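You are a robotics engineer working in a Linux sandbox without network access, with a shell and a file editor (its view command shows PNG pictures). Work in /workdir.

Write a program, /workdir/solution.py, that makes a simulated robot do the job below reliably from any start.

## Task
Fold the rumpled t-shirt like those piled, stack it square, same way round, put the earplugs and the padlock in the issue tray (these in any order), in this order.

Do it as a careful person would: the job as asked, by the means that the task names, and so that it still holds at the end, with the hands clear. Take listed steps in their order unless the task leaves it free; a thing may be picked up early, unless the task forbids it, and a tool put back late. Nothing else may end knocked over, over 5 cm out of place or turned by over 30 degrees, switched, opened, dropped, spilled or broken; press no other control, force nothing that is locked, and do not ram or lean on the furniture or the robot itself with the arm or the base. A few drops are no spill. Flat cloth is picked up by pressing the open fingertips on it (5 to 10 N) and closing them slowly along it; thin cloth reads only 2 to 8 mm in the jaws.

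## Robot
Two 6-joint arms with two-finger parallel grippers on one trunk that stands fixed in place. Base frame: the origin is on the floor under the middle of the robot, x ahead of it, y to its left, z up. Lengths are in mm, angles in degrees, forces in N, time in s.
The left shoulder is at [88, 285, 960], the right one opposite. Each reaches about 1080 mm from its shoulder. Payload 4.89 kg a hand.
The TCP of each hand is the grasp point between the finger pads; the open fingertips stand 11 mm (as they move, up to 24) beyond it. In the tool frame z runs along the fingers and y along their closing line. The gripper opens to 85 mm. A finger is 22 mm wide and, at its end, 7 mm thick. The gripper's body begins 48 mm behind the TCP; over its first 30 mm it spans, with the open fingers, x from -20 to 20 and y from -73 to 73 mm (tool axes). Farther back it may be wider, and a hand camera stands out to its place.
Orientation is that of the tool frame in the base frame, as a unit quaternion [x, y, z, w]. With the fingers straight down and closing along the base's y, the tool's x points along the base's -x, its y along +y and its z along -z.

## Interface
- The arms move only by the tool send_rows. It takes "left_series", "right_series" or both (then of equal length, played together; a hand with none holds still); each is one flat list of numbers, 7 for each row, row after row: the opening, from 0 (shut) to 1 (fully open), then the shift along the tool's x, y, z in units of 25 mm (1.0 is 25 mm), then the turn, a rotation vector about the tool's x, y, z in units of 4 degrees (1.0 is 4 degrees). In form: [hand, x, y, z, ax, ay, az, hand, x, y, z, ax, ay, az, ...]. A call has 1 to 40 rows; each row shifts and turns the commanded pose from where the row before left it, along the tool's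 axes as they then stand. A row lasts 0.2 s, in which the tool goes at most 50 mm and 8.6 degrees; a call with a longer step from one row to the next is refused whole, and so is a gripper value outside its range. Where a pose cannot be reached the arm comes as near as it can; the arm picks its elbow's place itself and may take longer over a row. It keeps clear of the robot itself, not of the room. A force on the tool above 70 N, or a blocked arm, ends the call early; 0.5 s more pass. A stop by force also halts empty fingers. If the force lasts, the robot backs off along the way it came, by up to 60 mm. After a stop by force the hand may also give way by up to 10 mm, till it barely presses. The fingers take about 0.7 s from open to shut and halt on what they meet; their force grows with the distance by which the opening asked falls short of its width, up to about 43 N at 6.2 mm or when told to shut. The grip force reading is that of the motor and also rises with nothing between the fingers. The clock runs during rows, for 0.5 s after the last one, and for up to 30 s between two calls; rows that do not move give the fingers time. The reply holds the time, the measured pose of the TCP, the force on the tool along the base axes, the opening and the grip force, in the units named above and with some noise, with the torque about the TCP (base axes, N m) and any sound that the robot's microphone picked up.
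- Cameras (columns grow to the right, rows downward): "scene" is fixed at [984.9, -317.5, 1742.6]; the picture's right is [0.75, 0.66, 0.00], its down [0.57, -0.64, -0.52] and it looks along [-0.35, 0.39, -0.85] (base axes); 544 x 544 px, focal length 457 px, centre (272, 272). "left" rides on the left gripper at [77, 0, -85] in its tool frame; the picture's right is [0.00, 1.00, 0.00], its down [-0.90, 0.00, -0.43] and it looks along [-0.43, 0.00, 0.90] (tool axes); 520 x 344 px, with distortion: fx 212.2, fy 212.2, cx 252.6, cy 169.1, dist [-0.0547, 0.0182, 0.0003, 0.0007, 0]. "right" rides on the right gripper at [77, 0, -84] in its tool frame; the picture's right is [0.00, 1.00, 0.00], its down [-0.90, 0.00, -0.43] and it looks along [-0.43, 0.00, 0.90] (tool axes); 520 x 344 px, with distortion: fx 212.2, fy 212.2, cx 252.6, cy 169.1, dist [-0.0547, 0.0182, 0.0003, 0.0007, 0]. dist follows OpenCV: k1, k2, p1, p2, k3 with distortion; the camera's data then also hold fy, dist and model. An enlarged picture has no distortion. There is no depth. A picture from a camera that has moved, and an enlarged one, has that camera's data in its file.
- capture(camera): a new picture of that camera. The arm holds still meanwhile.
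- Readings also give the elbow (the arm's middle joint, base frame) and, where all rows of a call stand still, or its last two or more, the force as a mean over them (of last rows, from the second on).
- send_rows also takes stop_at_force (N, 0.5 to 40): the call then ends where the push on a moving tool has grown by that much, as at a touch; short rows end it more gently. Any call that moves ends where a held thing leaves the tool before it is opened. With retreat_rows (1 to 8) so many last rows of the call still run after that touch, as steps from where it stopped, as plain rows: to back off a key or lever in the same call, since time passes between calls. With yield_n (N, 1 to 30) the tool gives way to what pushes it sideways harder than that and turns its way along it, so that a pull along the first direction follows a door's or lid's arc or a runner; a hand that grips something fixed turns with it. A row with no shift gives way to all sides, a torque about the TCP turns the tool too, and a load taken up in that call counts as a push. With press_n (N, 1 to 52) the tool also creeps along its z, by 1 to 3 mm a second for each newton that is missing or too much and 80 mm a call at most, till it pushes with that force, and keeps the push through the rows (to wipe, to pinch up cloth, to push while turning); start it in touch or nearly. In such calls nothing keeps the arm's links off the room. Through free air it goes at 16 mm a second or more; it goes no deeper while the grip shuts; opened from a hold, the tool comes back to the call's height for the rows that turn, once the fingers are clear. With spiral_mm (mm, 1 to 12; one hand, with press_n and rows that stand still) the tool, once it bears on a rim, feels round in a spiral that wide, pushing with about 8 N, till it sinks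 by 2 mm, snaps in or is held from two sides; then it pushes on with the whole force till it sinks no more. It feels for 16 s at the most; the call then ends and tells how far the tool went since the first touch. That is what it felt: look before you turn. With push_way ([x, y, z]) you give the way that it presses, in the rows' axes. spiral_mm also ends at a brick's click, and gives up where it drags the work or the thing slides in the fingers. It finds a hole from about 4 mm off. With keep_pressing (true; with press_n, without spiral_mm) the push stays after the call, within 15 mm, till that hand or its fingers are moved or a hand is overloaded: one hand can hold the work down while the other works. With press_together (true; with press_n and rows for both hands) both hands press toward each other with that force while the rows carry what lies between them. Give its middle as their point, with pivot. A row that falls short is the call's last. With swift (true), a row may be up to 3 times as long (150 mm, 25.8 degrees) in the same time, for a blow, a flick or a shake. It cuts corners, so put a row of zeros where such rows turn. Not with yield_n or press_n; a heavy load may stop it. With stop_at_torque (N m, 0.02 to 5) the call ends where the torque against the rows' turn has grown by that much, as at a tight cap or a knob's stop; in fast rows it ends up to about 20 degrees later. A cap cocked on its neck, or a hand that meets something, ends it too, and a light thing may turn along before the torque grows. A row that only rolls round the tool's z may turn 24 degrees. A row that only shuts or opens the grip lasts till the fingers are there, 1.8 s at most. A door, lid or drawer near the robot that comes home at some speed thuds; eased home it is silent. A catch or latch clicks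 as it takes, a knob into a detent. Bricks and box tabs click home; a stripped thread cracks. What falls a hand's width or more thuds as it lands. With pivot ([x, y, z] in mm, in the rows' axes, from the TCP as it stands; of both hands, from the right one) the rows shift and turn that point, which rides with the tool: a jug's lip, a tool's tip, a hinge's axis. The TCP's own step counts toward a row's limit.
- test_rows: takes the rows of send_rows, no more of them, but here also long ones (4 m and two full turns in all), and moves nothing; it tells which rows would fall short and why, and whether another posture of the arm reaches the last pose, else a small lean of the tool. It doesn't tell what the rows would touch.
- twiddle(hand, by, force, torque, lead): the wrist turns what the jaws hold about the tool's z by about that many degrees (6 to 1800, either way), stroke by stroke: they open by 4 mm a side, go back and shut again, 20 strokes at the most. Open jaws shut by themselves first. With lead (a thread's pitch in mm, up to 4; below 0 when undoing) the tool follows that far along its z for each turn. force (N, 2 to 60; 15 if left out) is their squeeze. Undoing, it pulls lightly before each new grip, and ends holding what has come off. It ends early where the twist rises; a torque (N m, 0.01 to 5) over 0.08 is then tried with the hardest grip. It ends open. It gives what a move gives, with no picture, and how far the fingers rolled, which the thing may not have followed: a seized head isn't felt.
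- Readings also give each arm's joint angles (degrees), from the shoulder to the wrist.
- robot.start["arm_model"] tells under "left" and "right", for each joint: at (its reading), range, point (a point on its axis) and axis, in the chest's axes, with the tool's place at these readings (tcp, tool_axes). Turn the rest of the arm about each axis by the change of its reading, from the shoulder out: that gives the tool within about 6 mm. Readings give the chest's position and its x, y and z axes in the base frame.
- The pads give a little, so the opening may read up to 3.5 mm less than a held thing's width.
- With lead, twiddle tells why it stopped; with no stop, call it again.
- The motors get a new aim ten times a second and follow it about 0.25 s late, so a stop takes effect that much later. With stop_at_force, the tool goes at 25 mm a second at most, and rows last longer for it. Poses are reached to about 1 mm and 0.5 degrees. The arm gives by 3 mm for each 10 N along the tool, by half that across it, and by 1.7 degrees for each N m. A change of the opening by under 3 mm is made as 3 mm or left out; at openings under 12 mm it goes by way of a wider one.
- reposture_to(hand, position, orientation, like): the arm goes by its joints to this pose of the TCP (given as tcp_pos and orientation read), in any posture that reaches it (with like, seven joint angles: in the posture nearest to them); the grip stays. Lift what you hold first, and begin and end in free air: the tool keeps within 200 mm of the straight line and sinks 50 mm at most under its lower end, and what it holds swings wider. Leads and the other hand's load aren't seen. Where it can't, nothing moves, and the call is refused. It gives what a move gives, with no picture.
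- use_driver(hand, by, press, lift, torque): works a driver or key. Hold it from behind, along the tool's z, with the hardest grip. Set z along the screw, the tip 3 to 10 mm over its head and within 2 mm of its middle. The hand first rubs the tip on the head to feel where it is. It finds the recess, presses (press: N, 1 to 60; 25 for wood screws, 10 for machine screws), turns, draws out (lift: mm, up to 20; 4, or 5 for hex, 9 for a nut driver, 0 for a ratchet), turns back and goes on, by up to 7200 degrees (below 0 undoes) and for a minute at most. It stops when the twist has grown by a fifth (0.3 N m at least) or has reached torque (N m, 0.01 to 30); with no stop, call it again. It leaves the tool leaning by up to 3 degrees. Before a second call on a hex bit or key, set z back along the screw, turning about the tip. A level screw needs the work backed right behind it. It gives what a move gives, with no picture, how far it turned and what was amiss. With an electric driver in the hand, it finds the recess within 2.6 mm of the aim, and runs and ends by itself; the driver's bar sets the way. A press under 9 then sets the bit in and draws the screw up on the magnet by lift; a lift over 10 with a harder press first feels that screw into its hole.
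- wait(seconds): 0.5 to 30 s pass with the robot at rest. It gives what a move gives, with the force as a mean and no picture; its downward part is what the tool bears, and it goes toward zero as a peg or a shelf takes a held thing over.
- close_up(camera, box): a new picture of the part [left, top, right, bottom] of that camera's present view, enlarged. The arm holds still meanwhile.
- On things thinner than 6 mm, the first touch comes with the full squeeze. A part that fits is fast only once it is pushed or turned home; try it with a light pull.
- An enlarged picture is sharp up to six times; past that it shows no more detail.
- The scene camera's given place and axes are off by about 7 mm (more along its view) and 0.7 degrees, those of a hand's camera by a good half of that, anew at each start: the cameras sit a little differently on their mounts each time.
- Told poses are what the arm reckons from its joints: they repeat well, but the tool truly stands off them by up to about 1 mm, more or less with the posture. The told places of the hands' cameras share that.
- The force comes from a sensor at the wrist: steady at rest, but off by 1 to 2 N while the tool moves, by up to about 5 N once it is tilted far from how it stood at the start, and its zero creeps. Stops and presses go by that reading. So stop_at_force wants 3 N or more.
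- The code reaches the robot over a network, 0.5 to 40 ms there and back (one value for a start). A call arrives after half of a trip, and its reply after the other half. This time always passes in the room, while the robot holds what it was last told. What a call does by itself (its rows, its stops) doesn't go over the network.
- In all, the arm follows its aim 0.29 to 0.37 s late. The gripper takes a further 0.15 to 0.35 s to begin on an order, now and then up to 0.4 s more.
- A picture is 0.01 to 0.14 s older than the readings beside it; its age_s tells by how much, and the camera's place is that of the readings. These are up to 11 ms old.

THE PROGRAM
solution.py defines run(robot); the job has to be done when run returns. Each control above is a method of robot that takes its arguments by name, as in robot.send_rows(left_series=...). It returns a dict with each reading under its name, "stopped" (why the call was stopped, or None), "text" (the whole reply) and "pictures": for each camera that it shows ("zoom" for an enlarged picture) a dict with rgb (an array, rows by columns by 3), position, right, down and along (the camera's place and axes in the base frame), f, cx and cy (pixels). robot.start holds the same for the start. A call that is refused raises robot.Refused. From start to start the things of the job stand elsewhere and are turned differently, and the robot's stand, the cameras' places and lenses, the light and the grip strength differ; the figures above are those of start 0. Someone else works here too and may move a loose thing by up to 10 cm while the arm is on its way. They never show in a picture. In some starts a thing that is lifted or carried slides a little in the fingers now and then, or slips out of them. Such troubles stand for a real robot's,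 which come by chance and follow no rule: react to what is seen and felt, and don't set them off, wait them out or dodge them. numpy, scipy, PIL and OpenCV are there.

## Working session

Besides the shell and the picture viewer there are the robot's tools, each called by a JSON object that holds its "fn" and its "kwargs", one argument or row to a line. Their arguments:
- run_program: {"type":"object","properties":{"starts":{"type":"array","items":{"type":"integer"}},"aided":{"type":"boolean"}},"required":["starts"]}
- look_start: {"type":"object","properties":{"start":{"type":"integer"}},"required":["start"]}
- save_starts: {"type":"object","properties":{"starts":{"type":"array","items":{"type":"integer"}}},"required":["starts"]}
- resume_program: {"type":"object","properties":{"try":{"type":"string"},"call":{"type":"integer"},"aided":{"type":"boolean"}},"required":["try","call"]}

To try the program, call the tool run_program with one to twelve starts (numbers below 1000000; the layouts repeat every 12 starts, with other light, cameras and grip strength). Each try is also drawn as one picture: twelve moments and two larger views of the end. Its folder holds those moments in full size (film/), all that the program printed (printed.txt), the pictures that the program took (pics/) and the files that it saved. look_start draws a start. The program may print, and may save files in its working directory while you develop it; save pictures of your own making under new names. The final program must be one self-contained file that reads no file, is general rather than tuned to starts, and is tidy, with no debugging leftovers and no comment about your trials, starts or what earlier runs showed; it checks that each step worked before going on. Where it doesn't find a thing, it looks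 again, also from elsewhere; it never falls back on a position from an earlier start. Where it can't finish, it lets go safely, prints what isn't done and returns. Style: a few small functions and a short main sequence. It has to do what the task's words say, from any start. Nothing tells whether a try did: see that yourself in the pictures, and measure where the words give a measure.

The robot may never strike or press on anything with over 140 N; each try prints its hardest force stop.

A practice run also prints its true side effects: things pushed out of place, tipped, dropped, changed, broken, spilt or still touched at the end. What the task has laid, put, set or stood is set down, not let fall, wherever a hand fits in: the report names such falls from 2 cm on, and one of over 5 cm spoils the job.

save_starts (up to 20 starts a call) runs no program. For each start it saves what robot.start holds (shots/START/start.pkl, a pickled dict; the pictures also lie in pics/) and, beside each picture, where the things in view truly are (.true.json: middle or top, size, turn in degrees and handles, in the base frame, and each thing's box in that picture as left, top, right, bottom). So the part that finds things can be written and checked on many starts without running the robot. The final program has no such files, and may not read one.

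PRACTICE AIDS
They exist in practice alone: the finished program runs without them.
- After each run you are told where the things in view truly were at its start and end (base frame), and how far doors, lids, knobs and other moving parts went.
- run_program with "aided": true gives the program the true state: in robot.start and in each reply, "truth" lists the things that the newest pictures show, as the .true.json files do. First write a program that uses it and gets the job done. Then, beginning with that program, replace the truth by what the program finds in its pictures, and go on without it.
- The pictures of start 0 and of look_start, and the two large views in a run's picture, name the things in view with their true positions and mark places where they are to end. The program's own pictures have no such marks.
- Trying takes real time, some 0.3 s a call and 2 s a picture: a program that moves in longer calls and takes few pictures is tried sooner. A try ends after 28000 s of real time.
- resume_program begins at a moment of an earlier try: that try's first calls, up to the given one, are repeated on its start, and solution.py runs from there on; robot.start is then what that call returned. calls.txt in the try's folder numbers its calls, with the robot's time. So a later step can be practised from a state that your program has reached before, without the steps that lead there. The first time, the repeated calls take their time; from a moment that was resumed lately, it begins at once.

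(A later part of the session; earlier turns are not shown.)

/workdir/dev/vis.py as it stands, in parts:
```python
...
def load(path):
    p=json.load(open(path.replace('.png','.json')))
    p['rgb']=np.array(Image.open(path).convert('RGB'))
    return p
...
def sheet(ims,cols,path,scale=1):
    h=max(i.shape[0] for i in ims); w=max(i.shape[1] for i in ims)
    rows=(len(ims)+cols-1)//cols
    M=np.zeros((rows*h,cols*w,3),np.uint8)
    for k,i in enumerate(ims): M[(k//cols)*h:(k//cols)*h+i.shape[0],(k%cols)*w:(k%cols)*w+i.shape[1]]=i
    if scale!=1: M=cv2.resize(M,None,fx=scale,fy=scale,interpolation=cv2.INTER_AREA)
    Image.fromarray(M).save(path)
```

```bash
cd /workdir && cat dev/e5.py && cat dev/vis.py dev/mos.py dev/stage.py dev/fake.py
```

```text
def pair(L,R): return dict(left=L,right=R)
def taut(b,u,extra=8):
    b.go(left=(b.p['left']+60*u,),right=(b.p['right']-60*u,),step=5,stop_at_force=4)
    b.go(left=(b.p['left']+extra/2*u,),right=(b.p['right']-extra/2*u,)); b.show('taut')
    return np.linalg.norm(b.p['left']-b.p['right'])
def main(b):
    k=which(b); xe=EDGE[k]; te=TRAY[k]
    dragy=[0,60,120][k%3]; lift2=[150,190,230][(k//3+k)%3]; lift3=[170,300][k%2]; inset=[12,28][(k//2)%2]; mode='S' if k in (0,5,6,7,8,10) else 'H'
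    log('layout',k,'dragy',dragy,'lift2',lift2,'lift3',lift3,'inset',inset,mode)
    b.look(330,-330); park(b,k)
    if 'pile' not in b.things: b.look(330,-330)
    t=b.things['pile']; c=np.array(t['centre'][:2]); away=min(1040,xe+430)+186-c[0]
    q=c+[-146,0]; drag(b,q,[away,0]); pile=c+[away-5,0]
    def shirt(im): return blob(orange(im)&(GX>xe+4)&~((GX>pile[0]-215)&(abs(GY-pile[1])<190)))
    T,ang=rigid(OWN8,b.things['shirt']['own_corners']); g=T([805,275])
    b.go(right=(V(620,-150,1100),aim(),1))
    if not b.pinch({'left':(g,aim(ang+90))},.55,above=60): return
    b.go(left=[(b.p['left']+[10,0,120],),(V(g+[50,50],1000),)],step=35); b.cap('scene')
    H=b.own()[0]+Rz(ang).apply([20,-14,0])[:2]; yaw=heading('right',H)
    b.go(right=(V(H+[20,-20],900),aim(yaw))); b.cap('right'); b.state('lifted')
    if not b.pinch({'right':(H,leaned('right',V(H,765),aim(yaw),yaw))},.45): return
    b.go(right=(b.p['right']+[0,0,100],),step=35)
    yl=te-90+dragy/2
    b.go(left=(V(850,yl,1335),aim(0,45)),right=(V(850,yl-510,1335),aim(0,45)),step=40,smooth=6)
    D=taut(b,V(0,1,0)); b.cap('scene'); b.state('hang')
    seam=min(1000,xe+380); X=1065
    while not (reaches('left',V(X,yl,1240)) and reaches('right',V(X,yl-D,1240))): X-=5
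    x1=seam-380; over=470-(seam-xe); log('X',X,'seam',seam)
    pts=[(X-50,0,1325,60),(X,0,1245,60),(seam-60,-dragy,1160,50),(max(x1,xe-50),-dragy,840+max(0,xe-50-x1),30),(xe-50,-dragy,max(700,790-over),25)]
    b.go(left=[(V(x,yl+y,z),aim(0,t)) for x,y,z,t in pts],right=[(V(x,yl+y-D,z),aim(0,t)) for x,y,z,t in pts],step=32,smooth=5); b.show('laid')
    b.release(up=140); m=shirt(b.look(te-150,te-560)); b.cap('scene'); b.state('spread')
    # far tuck
    y0,y1=GY[m].min(),GY[m].max()
    p,u=far_line(m,y0+60,y1-270); n=np.array([u[1],-u[0]]); B,A=ends(m,p-107*n,u); A,B=A-24*u,B+24*u; a=angle(u)
    log('seam',p,a,'A',A,'B',B)
    if not b.pinch({'left':(A,aim(a)),'right':(B,aim(a))}): return
    D=np.linalg.norm(A-B)-25; yl=te-75
    b.go(left=[(b.p['left']+[0,0,60],),(V(xe-70,yl,1200),aim(90))],right=[(b.p['right']+[0,0,60],),(V(xe-70,yl-D,1200),aim(90))],step=35,smooth=6)
    D=taut(b,V(0,1,0),4); b.cap('scene'); b.state('hang2')
    X=xe+35+280-17
    pts=[(xe-70,1000),(xe+30,850),(X-40,830),(X,772)]
    b.go(left=[(V(x,yl,z),) for x,z in pts],right=[(V(x,yl-D,z),) for x,z in pts],step=30,smooth=3); b.show('laid2')
    b.release(); m=shirt(b.look(te-150,te-560)); b.zoom('left'); b.state('fold1')
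    # near tuck
    p,u=far_line(m,yl-D+40,yl-40); n=np.array([u[1],-u[0]]); log('far fold',p,angle(u))
    a2=p+u*((yl-p[1])/u[1])-280*n; b2=p+u*((yl-D-p[1])/u[1])-266*n; u=unit(a2-b2); a=angle(u)
    B,A=ends(m,a2,u); A,B=A-24*u,B+24*u; log('A',A,'B',B)
    if not b.pinch({'left':(A,aim(a)),'right':(B,aim(a))},slide=18*n): return
    pts=[(50,55),(lift2+12,lift2+8),(40,45),(14,8)]
    b.go(left=[(V(A+d*n+4*u,764+z),) for d,z in pts[:2]],right=[(V(B+d*n-4*u,764+z),) for d,z in pts[:2]],step=25,smooth=3); b.show('up'); b.cap('scene')
    b.go(left=[(V(A+d*n+4*u,764+z),) for d,z in pts[2:]],right=[(V(B+d*n-4*u,764+z),) for d,z in pts[2:]],step=25,smooth=3); b.show('tucked')
    b.release(); m=shirt(b.look(te-150,te-560,747)); b.zoom('left'); b.zoom('right'); b.state('fold2')
    # half tuck
    yh=GY[m].max()-365; A,B=ends(m,V(xe+170,yh),V(1,0)); log('half',A,B); A,B=A+[22,0],B-[22,0]
    def corner(h,p):
        if h=='left': return leaned(h,V(p,765),aim(-20,22),-20)
        return leaned(h,V(p,765),aim(20),20)
    if not b.pinch({'left':(A,corner('left',A)),'right':(B,corner('right',B))},slide=[0,18],above=55): return
    d=lift3
    while not reaches('right',V(B[0]+20,B[1]+d,764+max(lift3,340-d))): d-=10
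    hh=max(lift3,340-d); log('d',d,'h',hh)
    pts=[(50,55),(d,hh),(40,50),(14,14)]
    b.go(left=[(V(A+[-3,d],764+z),) for d,z in pts[:2]],right=[(V(B+[3,d],764+z),) for d,z in pts[:2]],step=25,smooth=3); b.show('up'); b.cap('scene')
    b.go(left=[(V(A+[-3,d],764+z),) for d,z in pts[2:]],right=[(V(B+[3,d],764+z),) for d,z in pts[2:]],step=25,smooth=3); b.show('tucked')
    b.release(); m=shirt(b.look(yh+250,yh-160,750)); b.zoom('left'); b.cap('scene'); b.state('packet')
    xs=GX[m]; yf=np.median([GY[i,m[i]].min() for i in range(m.shape[0]) if m[i].sum()>100])
    A,B=ends(m,V(xe+170,yf+30),V(1,0)); log('fold edge',yf,'top',GY[m].max(),A,B,'x range',xs.min(),xs.max())
    A,B=V(A[0]+22,yf+inset),V(B[0]-22,yf+inset); D=B[0]-A[0]+6; c=(A+B)/2
    if mode=='S':
        tgt=V(xe+190,yf-20-160)
        dy=tgt[1]-pile[1]; q=pile+[-146,0]
        drag(b,q,[tgt[0]+60-pile[0],0]); pile=V(tgt[0]+65,pile[1])
        drag(b,pile+[-40,0],tgt-pile); b.look(yh+250,yh-160); log('pile',b.things['pile']['centre'],b.things['pile']['yaw'])
    if not b.pinch({'left':(A,corner('left',A)),'right':(B,corner('right',B))},above=65): return
    def hold(c,z,t,tl=22):
        d=D/2*way(t)
        return (V(c-d,z),aim(t-20,tl,-20)),(V(c+d,z),aim(t+20))
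    if mode=='H':
        c2=V(xe+230,yh-100); e=way(45)
        w=[hold(c+[0,40],840,0),hold(c,1000,-15),hold(c2+e*190,1170,-45,30)]
        b.go(left=[p[0] for p in w],right=[p[1] for p in w],step=28,smooth=6); b.show('hang3'); b.cap('scene'); b.state()
        w=[hold(c2+e*190,1135,-45,30),hold(c2+e*120,1085,-45,30),hold(c2-e*140,810,-45,25),hold(c2-e*170,778,-45,22)]
        b.go(left=[p[0] for p in w],right=[p[1] for p in w],step=25,smooth=3); b.show('laid3')
        b.release(); b.look(c2[1]+400,c2[1]-20,750); b.zoom('right'); b.cap('scene'); b.state('done')
    else:
        w=[hold(c+[0,-10],850,0),hold(c+[0,-270],850,0),hold(c+[0,-310],815,0)]
        b.go(left=[p[0] for p in w],right=[p[1] for p in w],step=18,smooth=3); b.show('slid')
        b.release(); b.look(yh+250,yh-160,785); b.zoom('right'); b.cap('scene'); b.state('done'); log('pile',b.things['pile']['centre'],b.things['pile0']['centre'])
        drag(b,tgt,[80,-30],top=800); b.look(yh+250,yh-160,785); b.zoom('right'); b.state('pressed'); log('pile',b.things['pile']['centre'],b.things['pile0']['centre'])
import numpy as np, cv2, json, pickle
from PIL import Image
def load(path):
    p=json.load(open(path.replace('.png','.json')))
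    p['rgb']=np.array(Image.open(path).convert('RGB'))
    return p
def project(p,P):
    P=np.asarray(P,float)-np.asarray(p['position'])
    z=P@np.asarray(p['along']); z=np.where(z>1,z,np.nan)
    x=P@np.asarray(p['right'])/z; y=P@np.asarray(p['down'])/z
    if p.get('dist') is not None:
        k1,k2,p1,p2,k3=p['dist']; r2=x*x+y*y
        r2=np.where(r2<3.5,r2,np.nan)
        k=1+k1*r2+k2*r2*r2+k3*r2**3
        x,y=x*k+2*p1*x*y+p2*(r2+2*x*x), y*k+p1*(r2+2*y*y)+2*p2*x*y
    return np.stack([p['cx']+p['f']*x,p['cy']+p.get('fy',p['f'])*y],-1)
def ortho(p,z=740,x0=300,x1=1600,y0=-1000,y1=1000,s=2.0):
    # picture: up = +x, left = +y
    xs=np.arange(x1,x0,-s); ys=np.arange(y1,y0,-s)
    X,Y=np.meshgrid(xs,ys,indexing='ij')
    uv=np.nan_to_num(project(p,np.stack([X,Y,np.full_like(X,z)],-1)),nan=-9).astype(np.float32)
    return cv2.remap(p['rgb'],uv[...,0]-.5,uv[...,1]-.5,cv2.INTER_CUBIC)
def grid(im,x0=300,x1=1600,y0=-1000,y1=1000,s=2.0,step=100):
    im=np.ascontiguousarray(im)
    for x in range(int(np.ceil(x0/step))*step,int(x1),step):
        r=int((x1-x)/s); 
        cv2.putText(im,str(x),(0,r+4),0,.35,(255,255,0),1)
        for y in range(int(np.ceil(y0/step))*step,int(y1),step):
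            cv2.drawMarker(im,(int((y1-y)/s),r),(255,255,255),cv2.MARKER_CROSS,5,1)
    for y in range(int(np.ceil(y0/step))*step,int(y1),step):
        cv2.putText(im,str(y),(int((y1-y)/s)-12,10),0,.35,(255,255,0),1)
    return im
def sheet(ims,cols,path,scale=1):
    h=max(i.shape[0] for i in ims); w=max(i.shape[1] for i in ims)
    rows=(len(ims)+cols-1)//cols
    M=np.zeros((rows*h,cols*w,3),np.uint8)
    for k,i in enumerate(ims): M[(k//cols)*h:(k//cols)*h+i.shape[0],(k%cols)*w:(k%cols)*w+i.shape[1]]=i
    if scale!=1: M=cv2.resize(M,None,fx=scale,fy=scale,interpolation=cv2.INTER_AREA)
    Image.fromarray(M).save(path)
import sys,glob,os,re; sys.path.insert(0,'/workdir/dev')
from vis import *
# usage: mos.py run k cols scale : mosaic of k-th left/right picture pair (left picture followed directly by right)
run=sys.argv[1]; idx=[int(i) for i in sys.argv[2].split(',')]; cols=int(sys.argv[3]); s=float(sys.argv[4])
only=[int(i) for i in sys.argv[5].split(',')] if len(sys.argv)>5 else None
a=(520,1200,-760,620,s)
ims=[]
for d in sorted(glob.glob(f'/workdir/runs/{run}_*'),key=lambda p:int(re.findall(r'\d+',p)[-1])):
    if only and int(re.findall(r'\d+',d)[-1]) not in only: continue
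    fs=sorted(glob.glob(d+'/pics/*.png'))
    prs=[(f,g) for f,g in zip(fs,fs[1:]) if f.endswith('left.png') and g.endswith('right.png') and not os.path.basename(f).startswith('000')]
    for i in idx:
        if i>=len(prs) or -i>len(prs): ims.append(np.zeros((10,10,3),np.uint8)); continue
        L,R=load(prs[i][0]),load(prs[i][1])
        A,B=ortho(L,742,*a),ortho(R,742,*a)
        c=int((a[3]-(L['position'][1]+R['position'][1])/2)/s)
        A[:,c:]=B[:,c:]
        im=grid(A,*a); cv2.putText(im,os.path.basename(d)[4:]+' '+os.path.basename(prs[i][0])[:3],(30,26),0,.6,(255,255,255),2); ims.append(im)
sheet(ims,cols,'/workdir/pics/t.png',1)
import sys,glob,os,re; sys.path.insert(0,'/workdir/dev')
from vis import *
# usage: stage.py run cam index [cols] [scale] [ortho] : index-th picture of that camera in each start of the run
run,cam,idx=sys.argv[1],sys.argv[2],[int(i) for i in sys.argv[3].split(',')]
cols=int(sys.argv[4]) if len(sys.argv)>4 else 4; sc=float(sys.argv[5]) if len(sys.argv)>5 else 1
ims=[]
for d in sorted(glob.glob(f'/workdir/runs/{run}_*'),key=lambda p:int(re.findall(r'\d+',p)[-1])):
    fs=sorted(glob.glob(d+f'/pics/*_{cam}.png'))
    for i in idx:
        if i>=len(fs) or -i>len(fs): im=np.zeros((10,10,3),np.uint8)
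        else:
            p=load(fs[i]); im=p['rgb'].copy()
            if len(sys.argv)>6: a=(500,1250,-700,600,2.6); im=grid(ortho(p,742,*a),*a)
            cv2.putText(im,os.path.basename(d)[4:]+' '+os.path.basename(fs[i])[:3],(30,26),0,.6,(255,255,255),2)
        ims.append(im)
sheet(ims,cols,'/workdir/pics/t.png',sc)
"""kinematic stand-in for the robot, to catch coding slips before a real run"""
import sys,pickle,json,glob,numpy as np
from scipy.spatial.transform import Rotation as Rot
sys.path.insert(0,'/workdir/dev')
class Fake:
    class Refused(Exception): pass
    def __init__(s,k,pics):
        s.start=pickle.load(open(f'/workdir/shots/{k}/start.pkl','rb')); s.truth=[]
        for f in glob.glob(f'/workdir/shots/{k}/pics/*.true.json'):
            t=json.load(open(f)); s.truth+=t if isinstance(t,list) else t['things']
        s.start['truth']=s.truth; s.st=dict(s.start); s.t=0; s.pics=pics
    def send_rows(s,**kw):
        for h in ('left','right'):
            if h+'_series' not in kw: continue
            rows=np.array(kw[h+'_series']).reshape(-1,7); assert 1<=len(rows)<=40
            p=np.array(s.st[h+'_tcp_pos'],float); R=Rot.from_quat(s.st[h+'_orientation'])
            for r in rows:
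                assert np.linalg.norm(r[1:4])*25<=50 and np.linalg.norm(r[4:])*4<=8.6,r
                p=p+R.apply(r[1:4]*25); R=R*Rot.from_rotvec(r[4:]*4,degrees=True)
            s.st[h+'_tcp_pos']=p.tolist(); s.st[h+'_orientation']=R.as_quat().tolist(); s.st[h+'_gripper_width']=max(3,rows[-1,0]*85)
        s.t+=.2*len(rows)+.5
        s.st.update(time=round(s.t,1),stopped=None,text=''); return dict(s.st)
    def capture(s,camera): return dict(s.st,pictures={camera:s.pics(camera)})
    def close_up(s,camera,box): return dict(s.st,pictures={'zoom':s.pics('zoom')})
    def wait(s,seconds): s.t+=seconds; return dict(s.st)
```

View /workdir/start0/pics/000_scene.png

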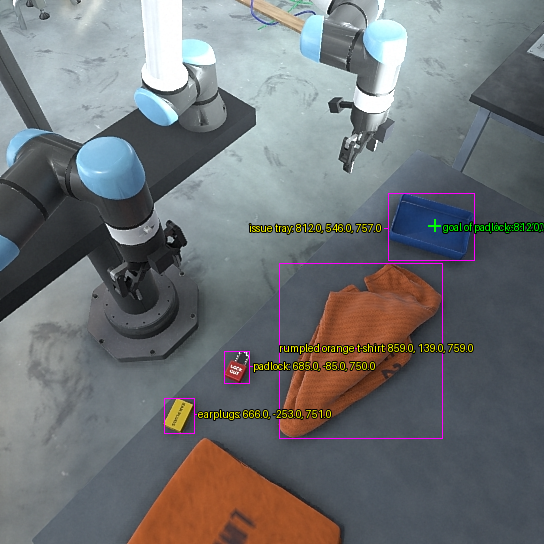

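```bash
cd /workdir && ls shots | tr '\n' ' '; ls runs/009_start19/pics runs/009_start19; cat runs/009_start19/log.txt | cut -c1-260; python dev/mos.py 009 0 3 2.6
```

```text
0 1 10 11 2 3 4 5 6 7 8 9 runs/009_start19:
calls.txt
film
film.png
log.txt
pics
printed.txt
solution.py

runs/009_start19/pics:
000_left.json
000_left.png
000_right.json
000_right.png
000_scene.json
000_scene.png
002_left.json
002_left.png
003_right.json
003_right.png
024_scene.json
024_scene.png
026_right.json
026_right.png
036_scene.json
036_scene.png
043_left.json
043_left.png
044_right.json
044_right.png
045_scene.json
045_scene.png
056_scene.json
056_scene.png
063_left.json
063_left.png
064_right.json
064_right.png
065_zoom.json
065_zoom.png
073_scene.json
073_scene.png
079_left.json
079_left.png
080_right.json
080_right.png
081_zoom.json
081_zoom.png
082_zoom.json
082_zoom.png
090_scene.json
090_scene.png
096_left.json
096_left.png
097_right.json
097_right.png
098_zoom.json
098_zoom.png
099_scene.json
099_scene.png
111_left.json
111_left.png
112_right.json
112_right.png
123_left.json
123_left.png
124_right.json
124_right.png
125_zoom.json
125_zoom.png
126_scene.json
126_scene.png
133_left.json
133_left.png
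134_right.json
134_right.png
135_zoom.json
135_zoom.png
layout 7 dragy 60 lift2 150 lift3 300 inset 28 S
#11 dragged t=24.4 wall=55 | l [689, 330, 1255] F [0, 0, 0] w 85.3 g 0.1 | r [1076, -350, 798] F [0, 0, -1] w 83.0 g 0.0
#15 touch t=34.6 wall=145 | l [848, 337, 766] F [0, 0, 2] w 46.2 g 0.9 | r [620, -148, 1098] F [0, -1, 0] w 83.0 g 0.0
#16 shut t=37.3 wall=258 | l [847, 337, 768] F [-2, 0, 6] w 4.4 g 36.8 | r [620, -148, 1098] F [0, -1, -1] w 83.0 g 0.0
    lifted own [[655, 253, 742], [815, 117, 757], [741, 212, 741], [880, 457, 893]] neck [837, 364, 794] open 0.26 top 1001.0
#22 touch t=45.5 wall=463 | l [896, 390, 996] F [0, 0, -1] w 4.4 g 36.7 | r [678, 242, 765] F [0, 0, 2] w 38.4 g 0.0
#23 shut t=47.6 wall=502 | l [896, 390, 996] F [0, 0, -1] w 4.4 g 36.9 | r [679, 241, 766] F [2, -1, 8] w 2.0 g 37.0
#27 taut t=56.3 wall=694 | l [850, 436, 1332] F [0, -8, -1] w 4.4 g 36.7 | r [851, -102, 1332] F [-1, 6, -1] w 2.4 g 36.9
    hang own [[868, -96, 1309], [876, -95, 853], [916, 414, 790], [877, 455, 1240]] neck [825, 438, 1127] open 0.09 top 1352.0
X 1050 seam 1000
#29 laid t=64.5 wall=983 | l [572, 368, 699] F [1, -8, 0] w 4.4 g 36.7 | r [572, -177, 701] F [-1, 7, 1] w 2.0 g 36.6
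    spread own [[620, -132, 595], [937, -165, 754], [1025, 386, 743], [596, 331, 470]] neck [702, 340, 742] open 0.59 top 779.0
seam [944.  24.] 86.42625367100109 A [860. 387.] B [ 827. -129.]
#38 touch t=78.3 wall=1260 | l [860, 399, 769] F [0, 0, 2] w 42.2 g 0.1 | r [827, -130, 765] F [0, -1, 2] w 43.2 g 0.5
#39 shut t=84.0 wall=1476 | l [860, 399, 770] F [-2, 0, 7] w 6.1 g 9.3 | r [828, -130, 767] F [-1, 0, 7] w 3.7 g 36.6
#42 taut t=92.8 wall=1840 | l [554, 454, 1197] F [0, -4, -1] w 4.1 g 36.9 | r [553, -137, 1197] F [0, 4, -1] w 3.7 g 37.3
    hang2 own [[554, -166, 833], [565, -129, 1084], [617, 413, 1042], [542, 327, 663]] neck [583, 407, 993] open 0.1 top 1189.0
#44 laid2 t=99.0 wall=2001 | l [920, 405, 775] F [-2, -4, 4] w 4.4 g 36.5 | r [920, -189, 774] F [-1, 4, 1] w 3.7 g 36.7
    fold1 own [[604, -216, 706], [842, -166, 741], [797, 362, 741], [608, 285, 537]] neck [740, 371, 742] open 0.59 top 781.0
far fold [940. 108.] 89.48416092687089
A [664. 379.] B [ 672. -190.]
#53 touch t=113.0 wall=2114 | l [664, 379, 769] F [0, 0, 2] w 42.8 g 0.8 | r [672, -194, 764] F [-1, 0, 3] w 43.2 g 0.3
#54 shut t=119.3 wall=2208 | l [682, 379, 768] F [-1, 0, 7] w 7.1 g 9.2 | r [691, -194, 766] F [-1, 0, 6] w 4.4 g 6.5
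#55 up t=122.4 wall=2257 | l [826, 382, 920] F [0, 0, 0] w 6.8 g 7.1 | r [835, -196, 917] F [0, 0, 0] w 4.4 g 5.6
#57 tucked t=125.3 wall=2311 | l [678, 382, 772] F [3, 0, 6] w 6.8 g 7.6 | r [685, -194, 770] F [1, 0, 3] w 4.8 g 6.6
    fold2 own [[756, -223, 742], [843, -166, 741], [797, 362, 741], [662, 305, 745]] neck [739, 371, 748] open 0.46 top 784.0
half [697.  53.] [936.  53.]
#67 touch t=140.1 wall=2450 | l [719, 53, 768] F [0, 0, 2] w 42.8 g 0.1 | r [914, 53, 768] F [0, 0, 2] w 42.8 g 0.0
#68 shut t=143.3 wall=2494 | l [721, 70, 768] F [0, 0, 8] w 3.7 g 36.3 | r [914, 71, 770] F [0, -2, 8] w 3.7 g 37.1
d 140 h 300
#69 up t=147.3 wall=2556 | l [718, 192, 1060] F [1, 0, -1] w 3.7 g 36.7 | r [919, 193, 1059] F [-2, -3, -2] w 3.1 g 37.1
#71 tucked t=151.0 wall=2616 | l [716, 67, 776] F [0, 2, 5] w 3.7 g 36.9 | r [917, 68, 777] F [-1, 1, 5] w 3.1 g 36.8
    packet own [[745, 132, 742], [990, 131, 742], [897, 214, 742], [701, 166, 741]] neck [772, 307, 742] open 0.28 top 816.0
fold edge 42.0 top 344 [697.  72.] [986.  72.] x range 666 1006
  stopped: stopped in row 24 (right hand): the force on the tool passed its limit at 70 N (the readings are fro
#81 dragged t=169.6 wall=2741 | l [693, 301, 1251] F [0, 0, 0] w 85.3 g 0.1 | r [759, -349, 791] F [-2, 0, 4] w 85.7 g 0.4
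#85 dragged t=178.6 wall=2768 | l [693, 301, 1251] F [0, 0, 0] w 85.3 g 0.1 | r [773, -139, 786] F [1, -6, 10] w 86.0 g 2.0
pile [608.0, -180.0, 768.0] -78.0
#92 touch t=190.0 wall=2855 | l [718, 68, 778] F [0, 0, 1] w 42.8 g 0.4 | r [965, 71, 768] F [0, -1, 0] w 42.8 g 0.0
#93 shut t=195.7 wall=2956 | l [721, 67, 773] F [-2, 1, 7] w 4.4 g 36.8 | r [968, 74, 767] F [-1, 1, 8] w 4.8 g 4.5
#94 slid t=201.4 wall=3037 | l [716, -241, 812] F [0, 1, 0] w 4.1 g 37.0 | r [966, -242, 809] F [0, -1, 0] w 3.1 g 36.9
    done own [[733, -75, 743], [1029, -209, 742], [850, 17, 741], [679, -58, 741]] neck [736, 72, 742] open 0.34 top 812.0
pile [608.0, -180.0, 768.0] [525.0, -183.0, 602.0]
#104 dragged t=215.4 wall=3144 | l [693, 302, 1253] F [0, 0, 0] w 85.3 g 0.2 | r [891, -169, 756] F [-3, 0, 8] w 86.0 g 1.7
    pressed own [[752, -78, 744], [1039, -200, 742], [858, 7, 744], [692, -64, 742]] neck [754, 60, 742] open 0.34 top 797.0
pile [608.0, -180.0, 768.0] [525.0, -183.0, 602.0]
#109 end t=219.2 wall=3170 | l [694, 302, 1253] F [0, 0, 0] w 85.3 g 0.2 | r [689, -108, 1251] F [0, -1, -1] w 85.3 g 0.2
```

View /workdir/pics/t.png

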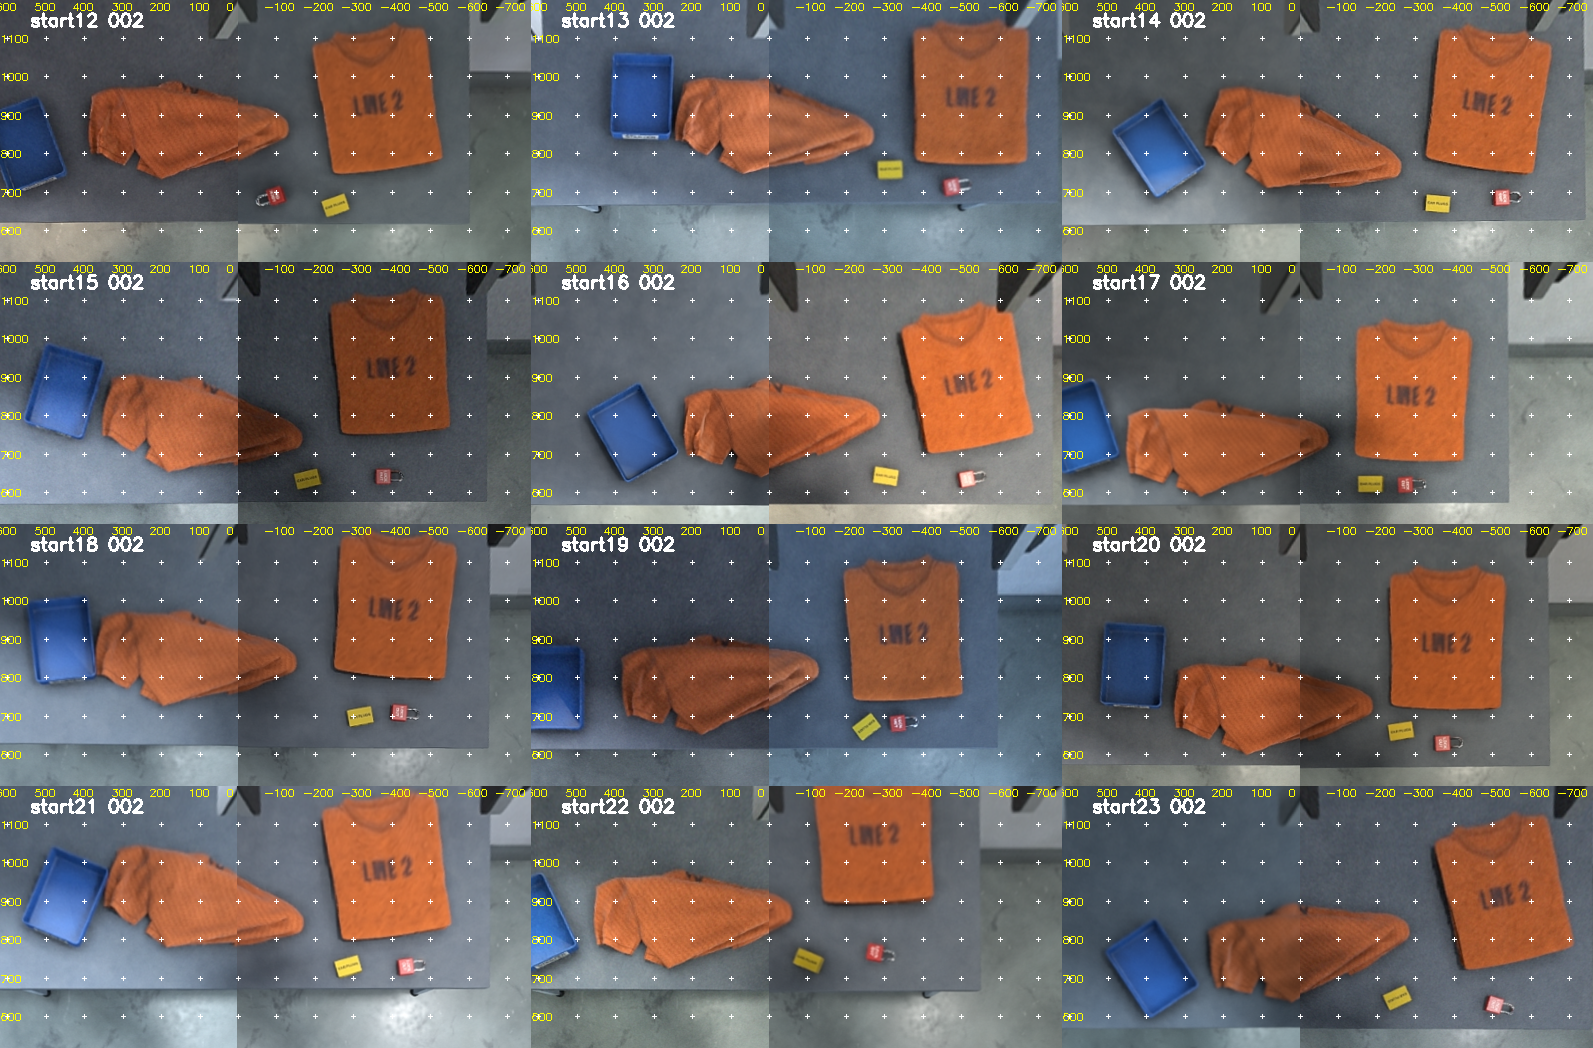

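```bash
cd /workdir && grep -l packet runs/009_*/log.txt; for s in 12; do cut -c1-240 runs/009_start$s/log.txt | tail -32; done; grep -H "spread own\|fold1 own\|fold2 own" runs/009_*/log.txt | cut -c1-200; python dev/mos.py 009 1,2,3,4 4 3 12,19,20,21
```

```text
runs/009_start12/log.txt
runs/009_start19/log.txt
runs/009_start22/log.txt
#34 laid t=73.5 wall=956 | l [569, 357, 700] F [1, -7, 1] w 4.8 g 26.9 | r [571, -197, 702] F [-1, 8, 0] w 2.4 g 26.3
    spread own [[627, -183, 612], [968, -175, 750], [1021, 375, 743], [588, 313, 465]] neck [682, 337, 742] open 0.61 top 788.0
seam [964.  -3.] 93.87440671248439 A [832. 363.] B [ 867. -157.]
#43 touch t=86.8 wall=1221 | l [829, 372, 770] F [0, 0, 1] w 42.9 g 0.0 | r [866, -160, 766] F [-1, 0, 2] w 43.1 g 0.2
#44 shut t=89.7 wall=1324 | l [830, 372, 770] F [0, -1, 8] w 3.5 g 26.8 | r [866, -159, 768] F [-1, 0, 6] w 4.0 g 26.9
#47 taut t=98.2 wall=1565 | l [554, 415, 1197] F [0, -4, -1] w 3.3 g 27.4 | r [554, -179, 1198] F [0, 5, 0] w 4.0 g 26.9
    hang2 own [[556, -181, 814], [566, -176, 1095], [619, 341, 1025], [521, 332, 679]] neck [580, 413, 1009] open 0.1 top 1189.0
  stopped: stopped in row 27 (right hand): the force on the tool passed its limit at 70 N (the readings are fro
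#49 laid2 t=104.3 wall=1745 | l [916, 362, 781] F [0, -3, 0] w 3.3 g 27.3 | r [916, -227, 803] F [-2, 4, 3] w 4.0 g 26.8
    fold1 own [[618, -240, 682], [869, -229, 741], [775, 316, 741], [594, 286, 551]] neck [755, 347, 742] open 0.6 top 775.0
far fold [946.  93.] 89.84856000569847
A [667. 373.] B [ 679. -224.]
#58 touch t=118.7 wall=1882 | l [668, 373, 767] F [0, 1, 1] w 42.9 g 0.3 | r [680, -225, 766] F [0, 0, 2] w 43.1 g 0.1
#59 shut t=124.9 wall=2005 | l [686, 373, 769] F [0, 0, 7] w 5.9 g 18.3 | r [698, -225, 768] F [1, 2, 7] w 4.8 g 8.2
#60 up t=128.7 wall=2105 | l [829, 377, 918] F [0, 0, 0] w 5.3 g 16.7 | r [841, -228, 918] F [0, 1, -1] w 4.4 g 7.0
#62 tucked t=131.7 wall=2180 | l [681, 377, 773] F [2, -1, 5] w 5.3 g 16.7 | r [693, -228, 770] F [1, 1, 3] w 4.4 g 7.7
    fold2 own [[780, -248, 742], [870, -230, 741], [774, 316, 741], [678, 283, 748]] neck [755, 347, 753] open 0.48 top 777.0
half [673.  45.] [942.  45.]
#72 touch t=145.4 wall=2296 | l [694, 45, 770] F [0, 2, 1] w 42.9 g 0.4 | r [920, 45, 770] F [-1, 0, 2] w 43.1 g 0.4
#73 shut t=148.9 wall=2365 | l [696, 63, 770] F [1, 3, 9] w 7.3 g 19.4 | r [921, 63, 771] F [0, 0, 8] w 3.3 g 26.3
d 150 h 190
#74 up t=151.9 wall=2434 | l [692, 196, 950] F [2, 2, 0] w 6.4 g 16.8 | r [923, 195, 950] F [-4, 1, -2] w 3.3 g 27.0
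#76 tucked t=154.9 wall=2484 | l [692, 59, 778] F [1, 4, 8] w 6.8 g 17.4 | r [924, 60, 779] F [-1, 3, 7] w 3.3 g 27.2
    packet own [[789, 23, 742], [879, 52, 742], [776, 300, 741], [675, 278, 746]] neck [758, 339, 752] open 0.27 top 789.0
fold edge 32.0 top 402 [675.  62.] [938.  62.] x range 664 966
#86 dragged t=172.5 wall=2585 | l [690, 297, 1250] F [0, 0, 0] w 84.7 g 0.1 | r [758, -355, 790] F [22, 0, 56] w 85.6 g 1.2
  short: {'right': array([ 758., -355.,  870.])} ['time: 173.5', "right joints allow a turn about the tool's z of: [180.0, -160.0]", 'stops so far: 1, the hardest at 70 N']
#90 dragged t=181.0 wall=2609 | l [691, 296, 1250] F [0, 0, 0] w 84.7 g 0.0 | r [773, -150, 787] F [1, -4, 9] w 86.5 g 1.8
pile [602.0, -168.0, 764.0] -80.0
#97 touch t=191.8 wall=2718 | l [696, 43, 777] F [0, 1, 2] w 42.9 g 0.1 | r [915, 46, 776] F [-2, 1, 3] w 42.9 g 0.1
#98 shut t=194.6 wall=2773 | l [698, 43, 774] F [0, 3, 6] w 0.0 g 21.6 | r [915, 47, 776] F [-3, 2, 6] w 4.4 g 26.6
#98 end t=194.6 wall=2773 | l [698, 43, 774] F [0, 3, 6] w 0.0 g 21.6 | r [915, 47, 776] F [-3, 2, 6] w 4.4 g 26.6
runs/009_start12/log.txt:    spread own [[627, -183, 612], [968, -175, 750], [1021, 375, 743], [588, 313, 465]] neck [682, 337, 742] open 0.61 top 788.0
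runs/009_start12/log.txt:    fold1 own [[618, -240, 682], [869, -229, 741], [775, 316, 741], [594, 286, 551]] neck [755, 347, 742] open 0.6 top 775.0
runs/009_start12/log.txt:    fold2 own [[780, -248, 742], [870, -230, 741], [774, 316, 741], [678, 283, 748]] neck [755, 347, 753] open 0.48 top 777.0
runs/009_start13/log.txt:    spread own [[672, -391, 623], [1015, -374, 743], [1072, 156, 747], [659, 84, 478]] neck [761, 144, 749] open 0.6 top 787.0
runs/009_start14/log.txt:    spread own [[631, -416, 651], [983, -344, 765], [1021, 165, 755], [613, 67, 476]] neck [712, 130, 766] open 0.61 top 787.0
runs/009_start15/log.txt:    spread own [[574, -306, 629], [923, -268, 792], [1001, 237, 752], [562, 183, 478]] neck [651, 291, 767] open 0.68 top 794.0
runs/009_start16/log.txt:    spread own [[561, -406, 592], [899, -377, 756], [976, 147, 750], [544, 101, 466]] neck [636, 140, 742] open 0.61 top 783.0
runs/009_start17/log.txt:    spread own [[570, -95, 589], [870, -151, 796], [975, 348, 747], [567, 388, 750]] neck [652, 287, 742] open 0.56 top 826.0
runs/009_start18/log.txt:    spread own [[608, -255, 597], [946, -252, 757], [1031, 270, 748], [624, 227, 469]] neck [708, 294, 742] open 0.63 top 768.0
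runs/009_start19/log.txt:    spread own [[620, -132, 595], [937, -165, 754], [1025, 386, 743], [596, 331, 470]] neck [702, 340, 742] open 0.59 top 779.0
runs/009_start19/log.txt:    fold1 own [[604, -216, 706], [842, -166, 741], [797, 362, 741], [608, 285, 537]] neck [740, 371, 742] open 0.59 top 781.0
runs/009_start19/log.txt:    fold2 own [[756, -223, 742], [843, -166, 741], [797, 362, 741], [662, 305, 745]] neck [739, 371, 748] open 0.46 top 784.0
runs/009_start20/log.txt:    spread own [[575, -265, 595], [868, -309, 784], [976, 203, 765], [553, 144, 488]] neck [625, 250, 742] open 0.62 top 788.0
runs/009_start21/log.txt:    spread own [[649, -250, 611], [1015, -250, 787], [1043, 239, 741], [665, 207, 488]] neck [747, 313, 771] open 0.65 top 792.0
runs/009_start22/log.txt:    spread own [[669, -97, 555], [963, -141, 751], [1052, 397, 749], [631, 357, 451]] neck [729, 328, 742] open 0.52 top 778.0
runs/009_start22/log.txt:    fold1 own [[646, -133, 632], [940, -142, 741], [834, 374, 741], [641, 383, 515]] neck [759, 345, 742] open 0.55 top 777.0
runs/009_start22/log.txt:    fold2 own [[860, -150, 742], [940, -141, 741], [834, 374, 741], [760, 376, 741]] neck [763, 343, 756] open 0.45 top 787.0
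runs/009_start23/log.txt:    spread own [[568, -392, 603], [904, -388, 752], [977, 149, 749], [549, 81, 480]] neck [658, 102, 742] open 0.61 top 777.0
```

View /workdir/pics/t.png

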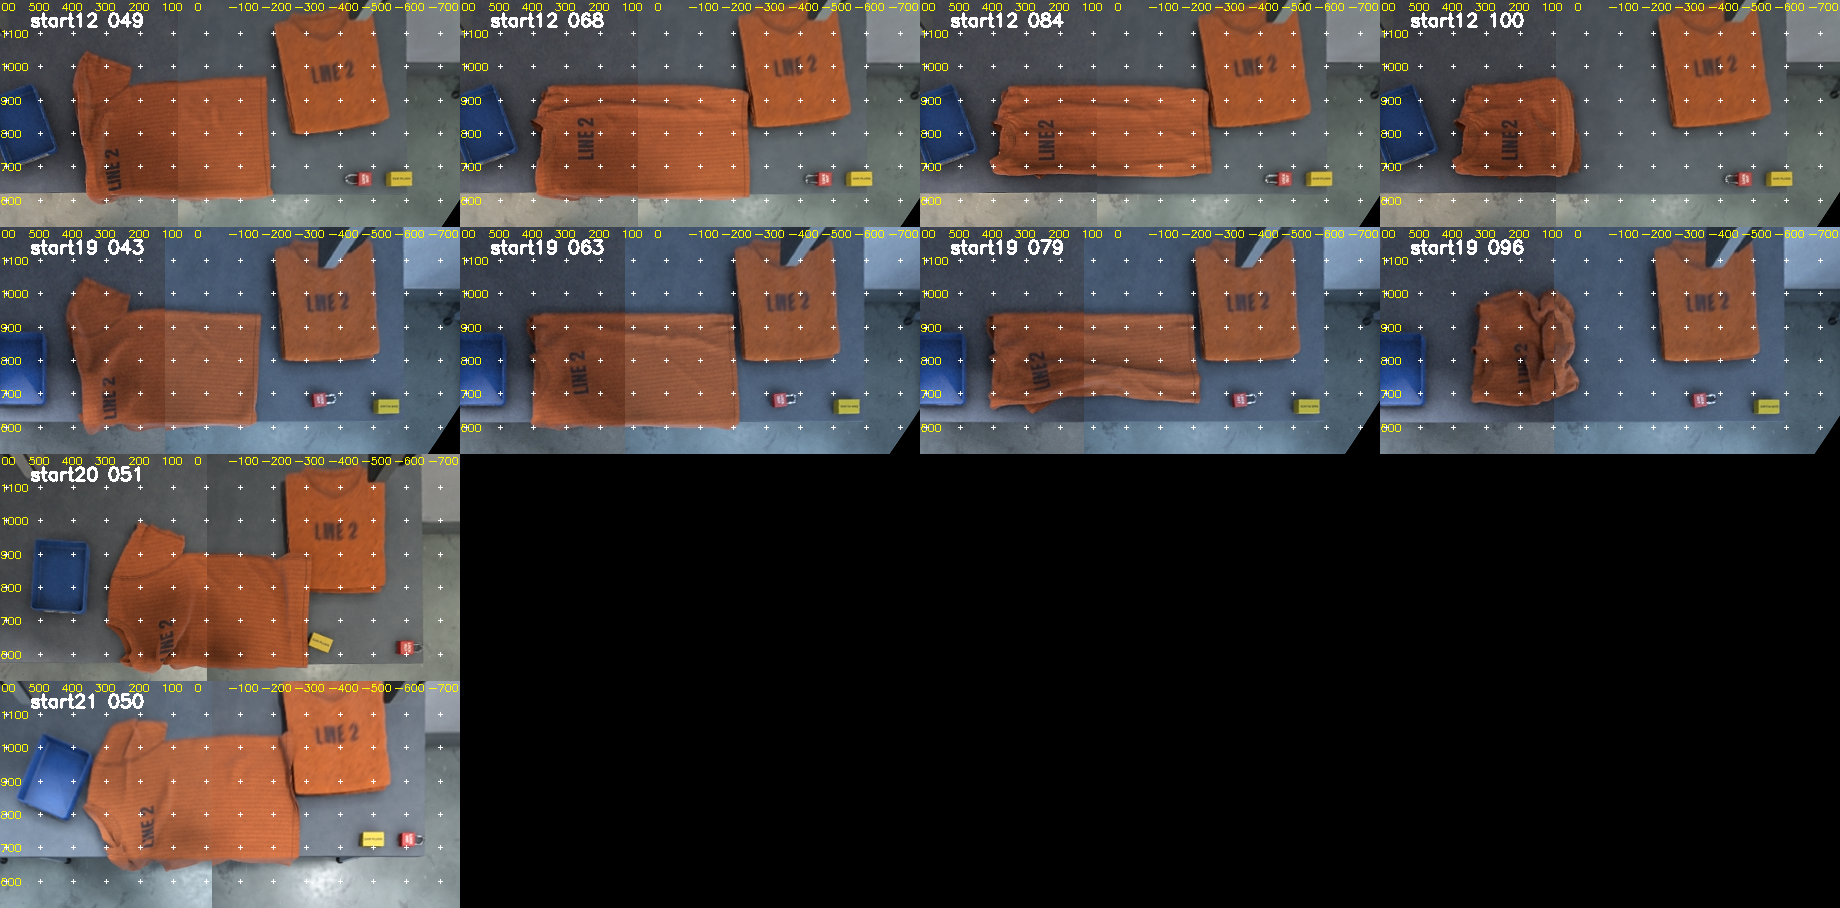

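```bash
cd /workdir && ls runs/009_start12/pics/*.png runs/009_start22/pics/*.png | xargs -n1 basename | tr '\n' ' '; python - <<'E'
import sys; sys.path.insert(0,'dev')
from vis import *
import glob
ims=[]
for f in ['009_start12/pics/094_scene','009_start19/pics/090_scene','009_start12/pics/102_zoom','009_start12/pics/086_zoom']:
    g=glob.glob('runs/'+f+'.png')
    if g: 
        im=load(g[0])['rgb']; ims.append(cv2.resize(im,None,fx=700/im.shape[1],fy=700/im.shape[1],interpolation=cv2.INTER_CUBIC))
    else: print('no',f)
sheet(ims,2,'pics/t.png')
E
```

```text
000_left.png 000_right.png 000_scene.png 002_left.png 003_right.png 030_scene.png 032_right.png 042_scene.png 049_left.png 050_right.png 051_scene.png 061_scene.png 068_left.png 069_right.png 070_zoom.png 078_scene.png 084_left.png 085_right.png 086_zoom.png 087_zoom.png 094_scene.png 100_left.png 101_right.png 102_zoom.png 103_scene.png 115_left.png 116_right.png 000_left.png 000_right.png 000_scene.png 002_left.png 003_right.png 030_scene.png 032_right.png 043_scene.png 050_left.png 051_right.png 052_scene.png 063_scene.png 070_left.png 071_right.png 072_zoom.png 080_scene.png 086_left.png 087_right.png 088_zoom.png 089_zoom.png 097_scene.png 103_left.png 104_right.png 105_zoom.png 106_scene.png 118_left.png 119_right.png 
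```

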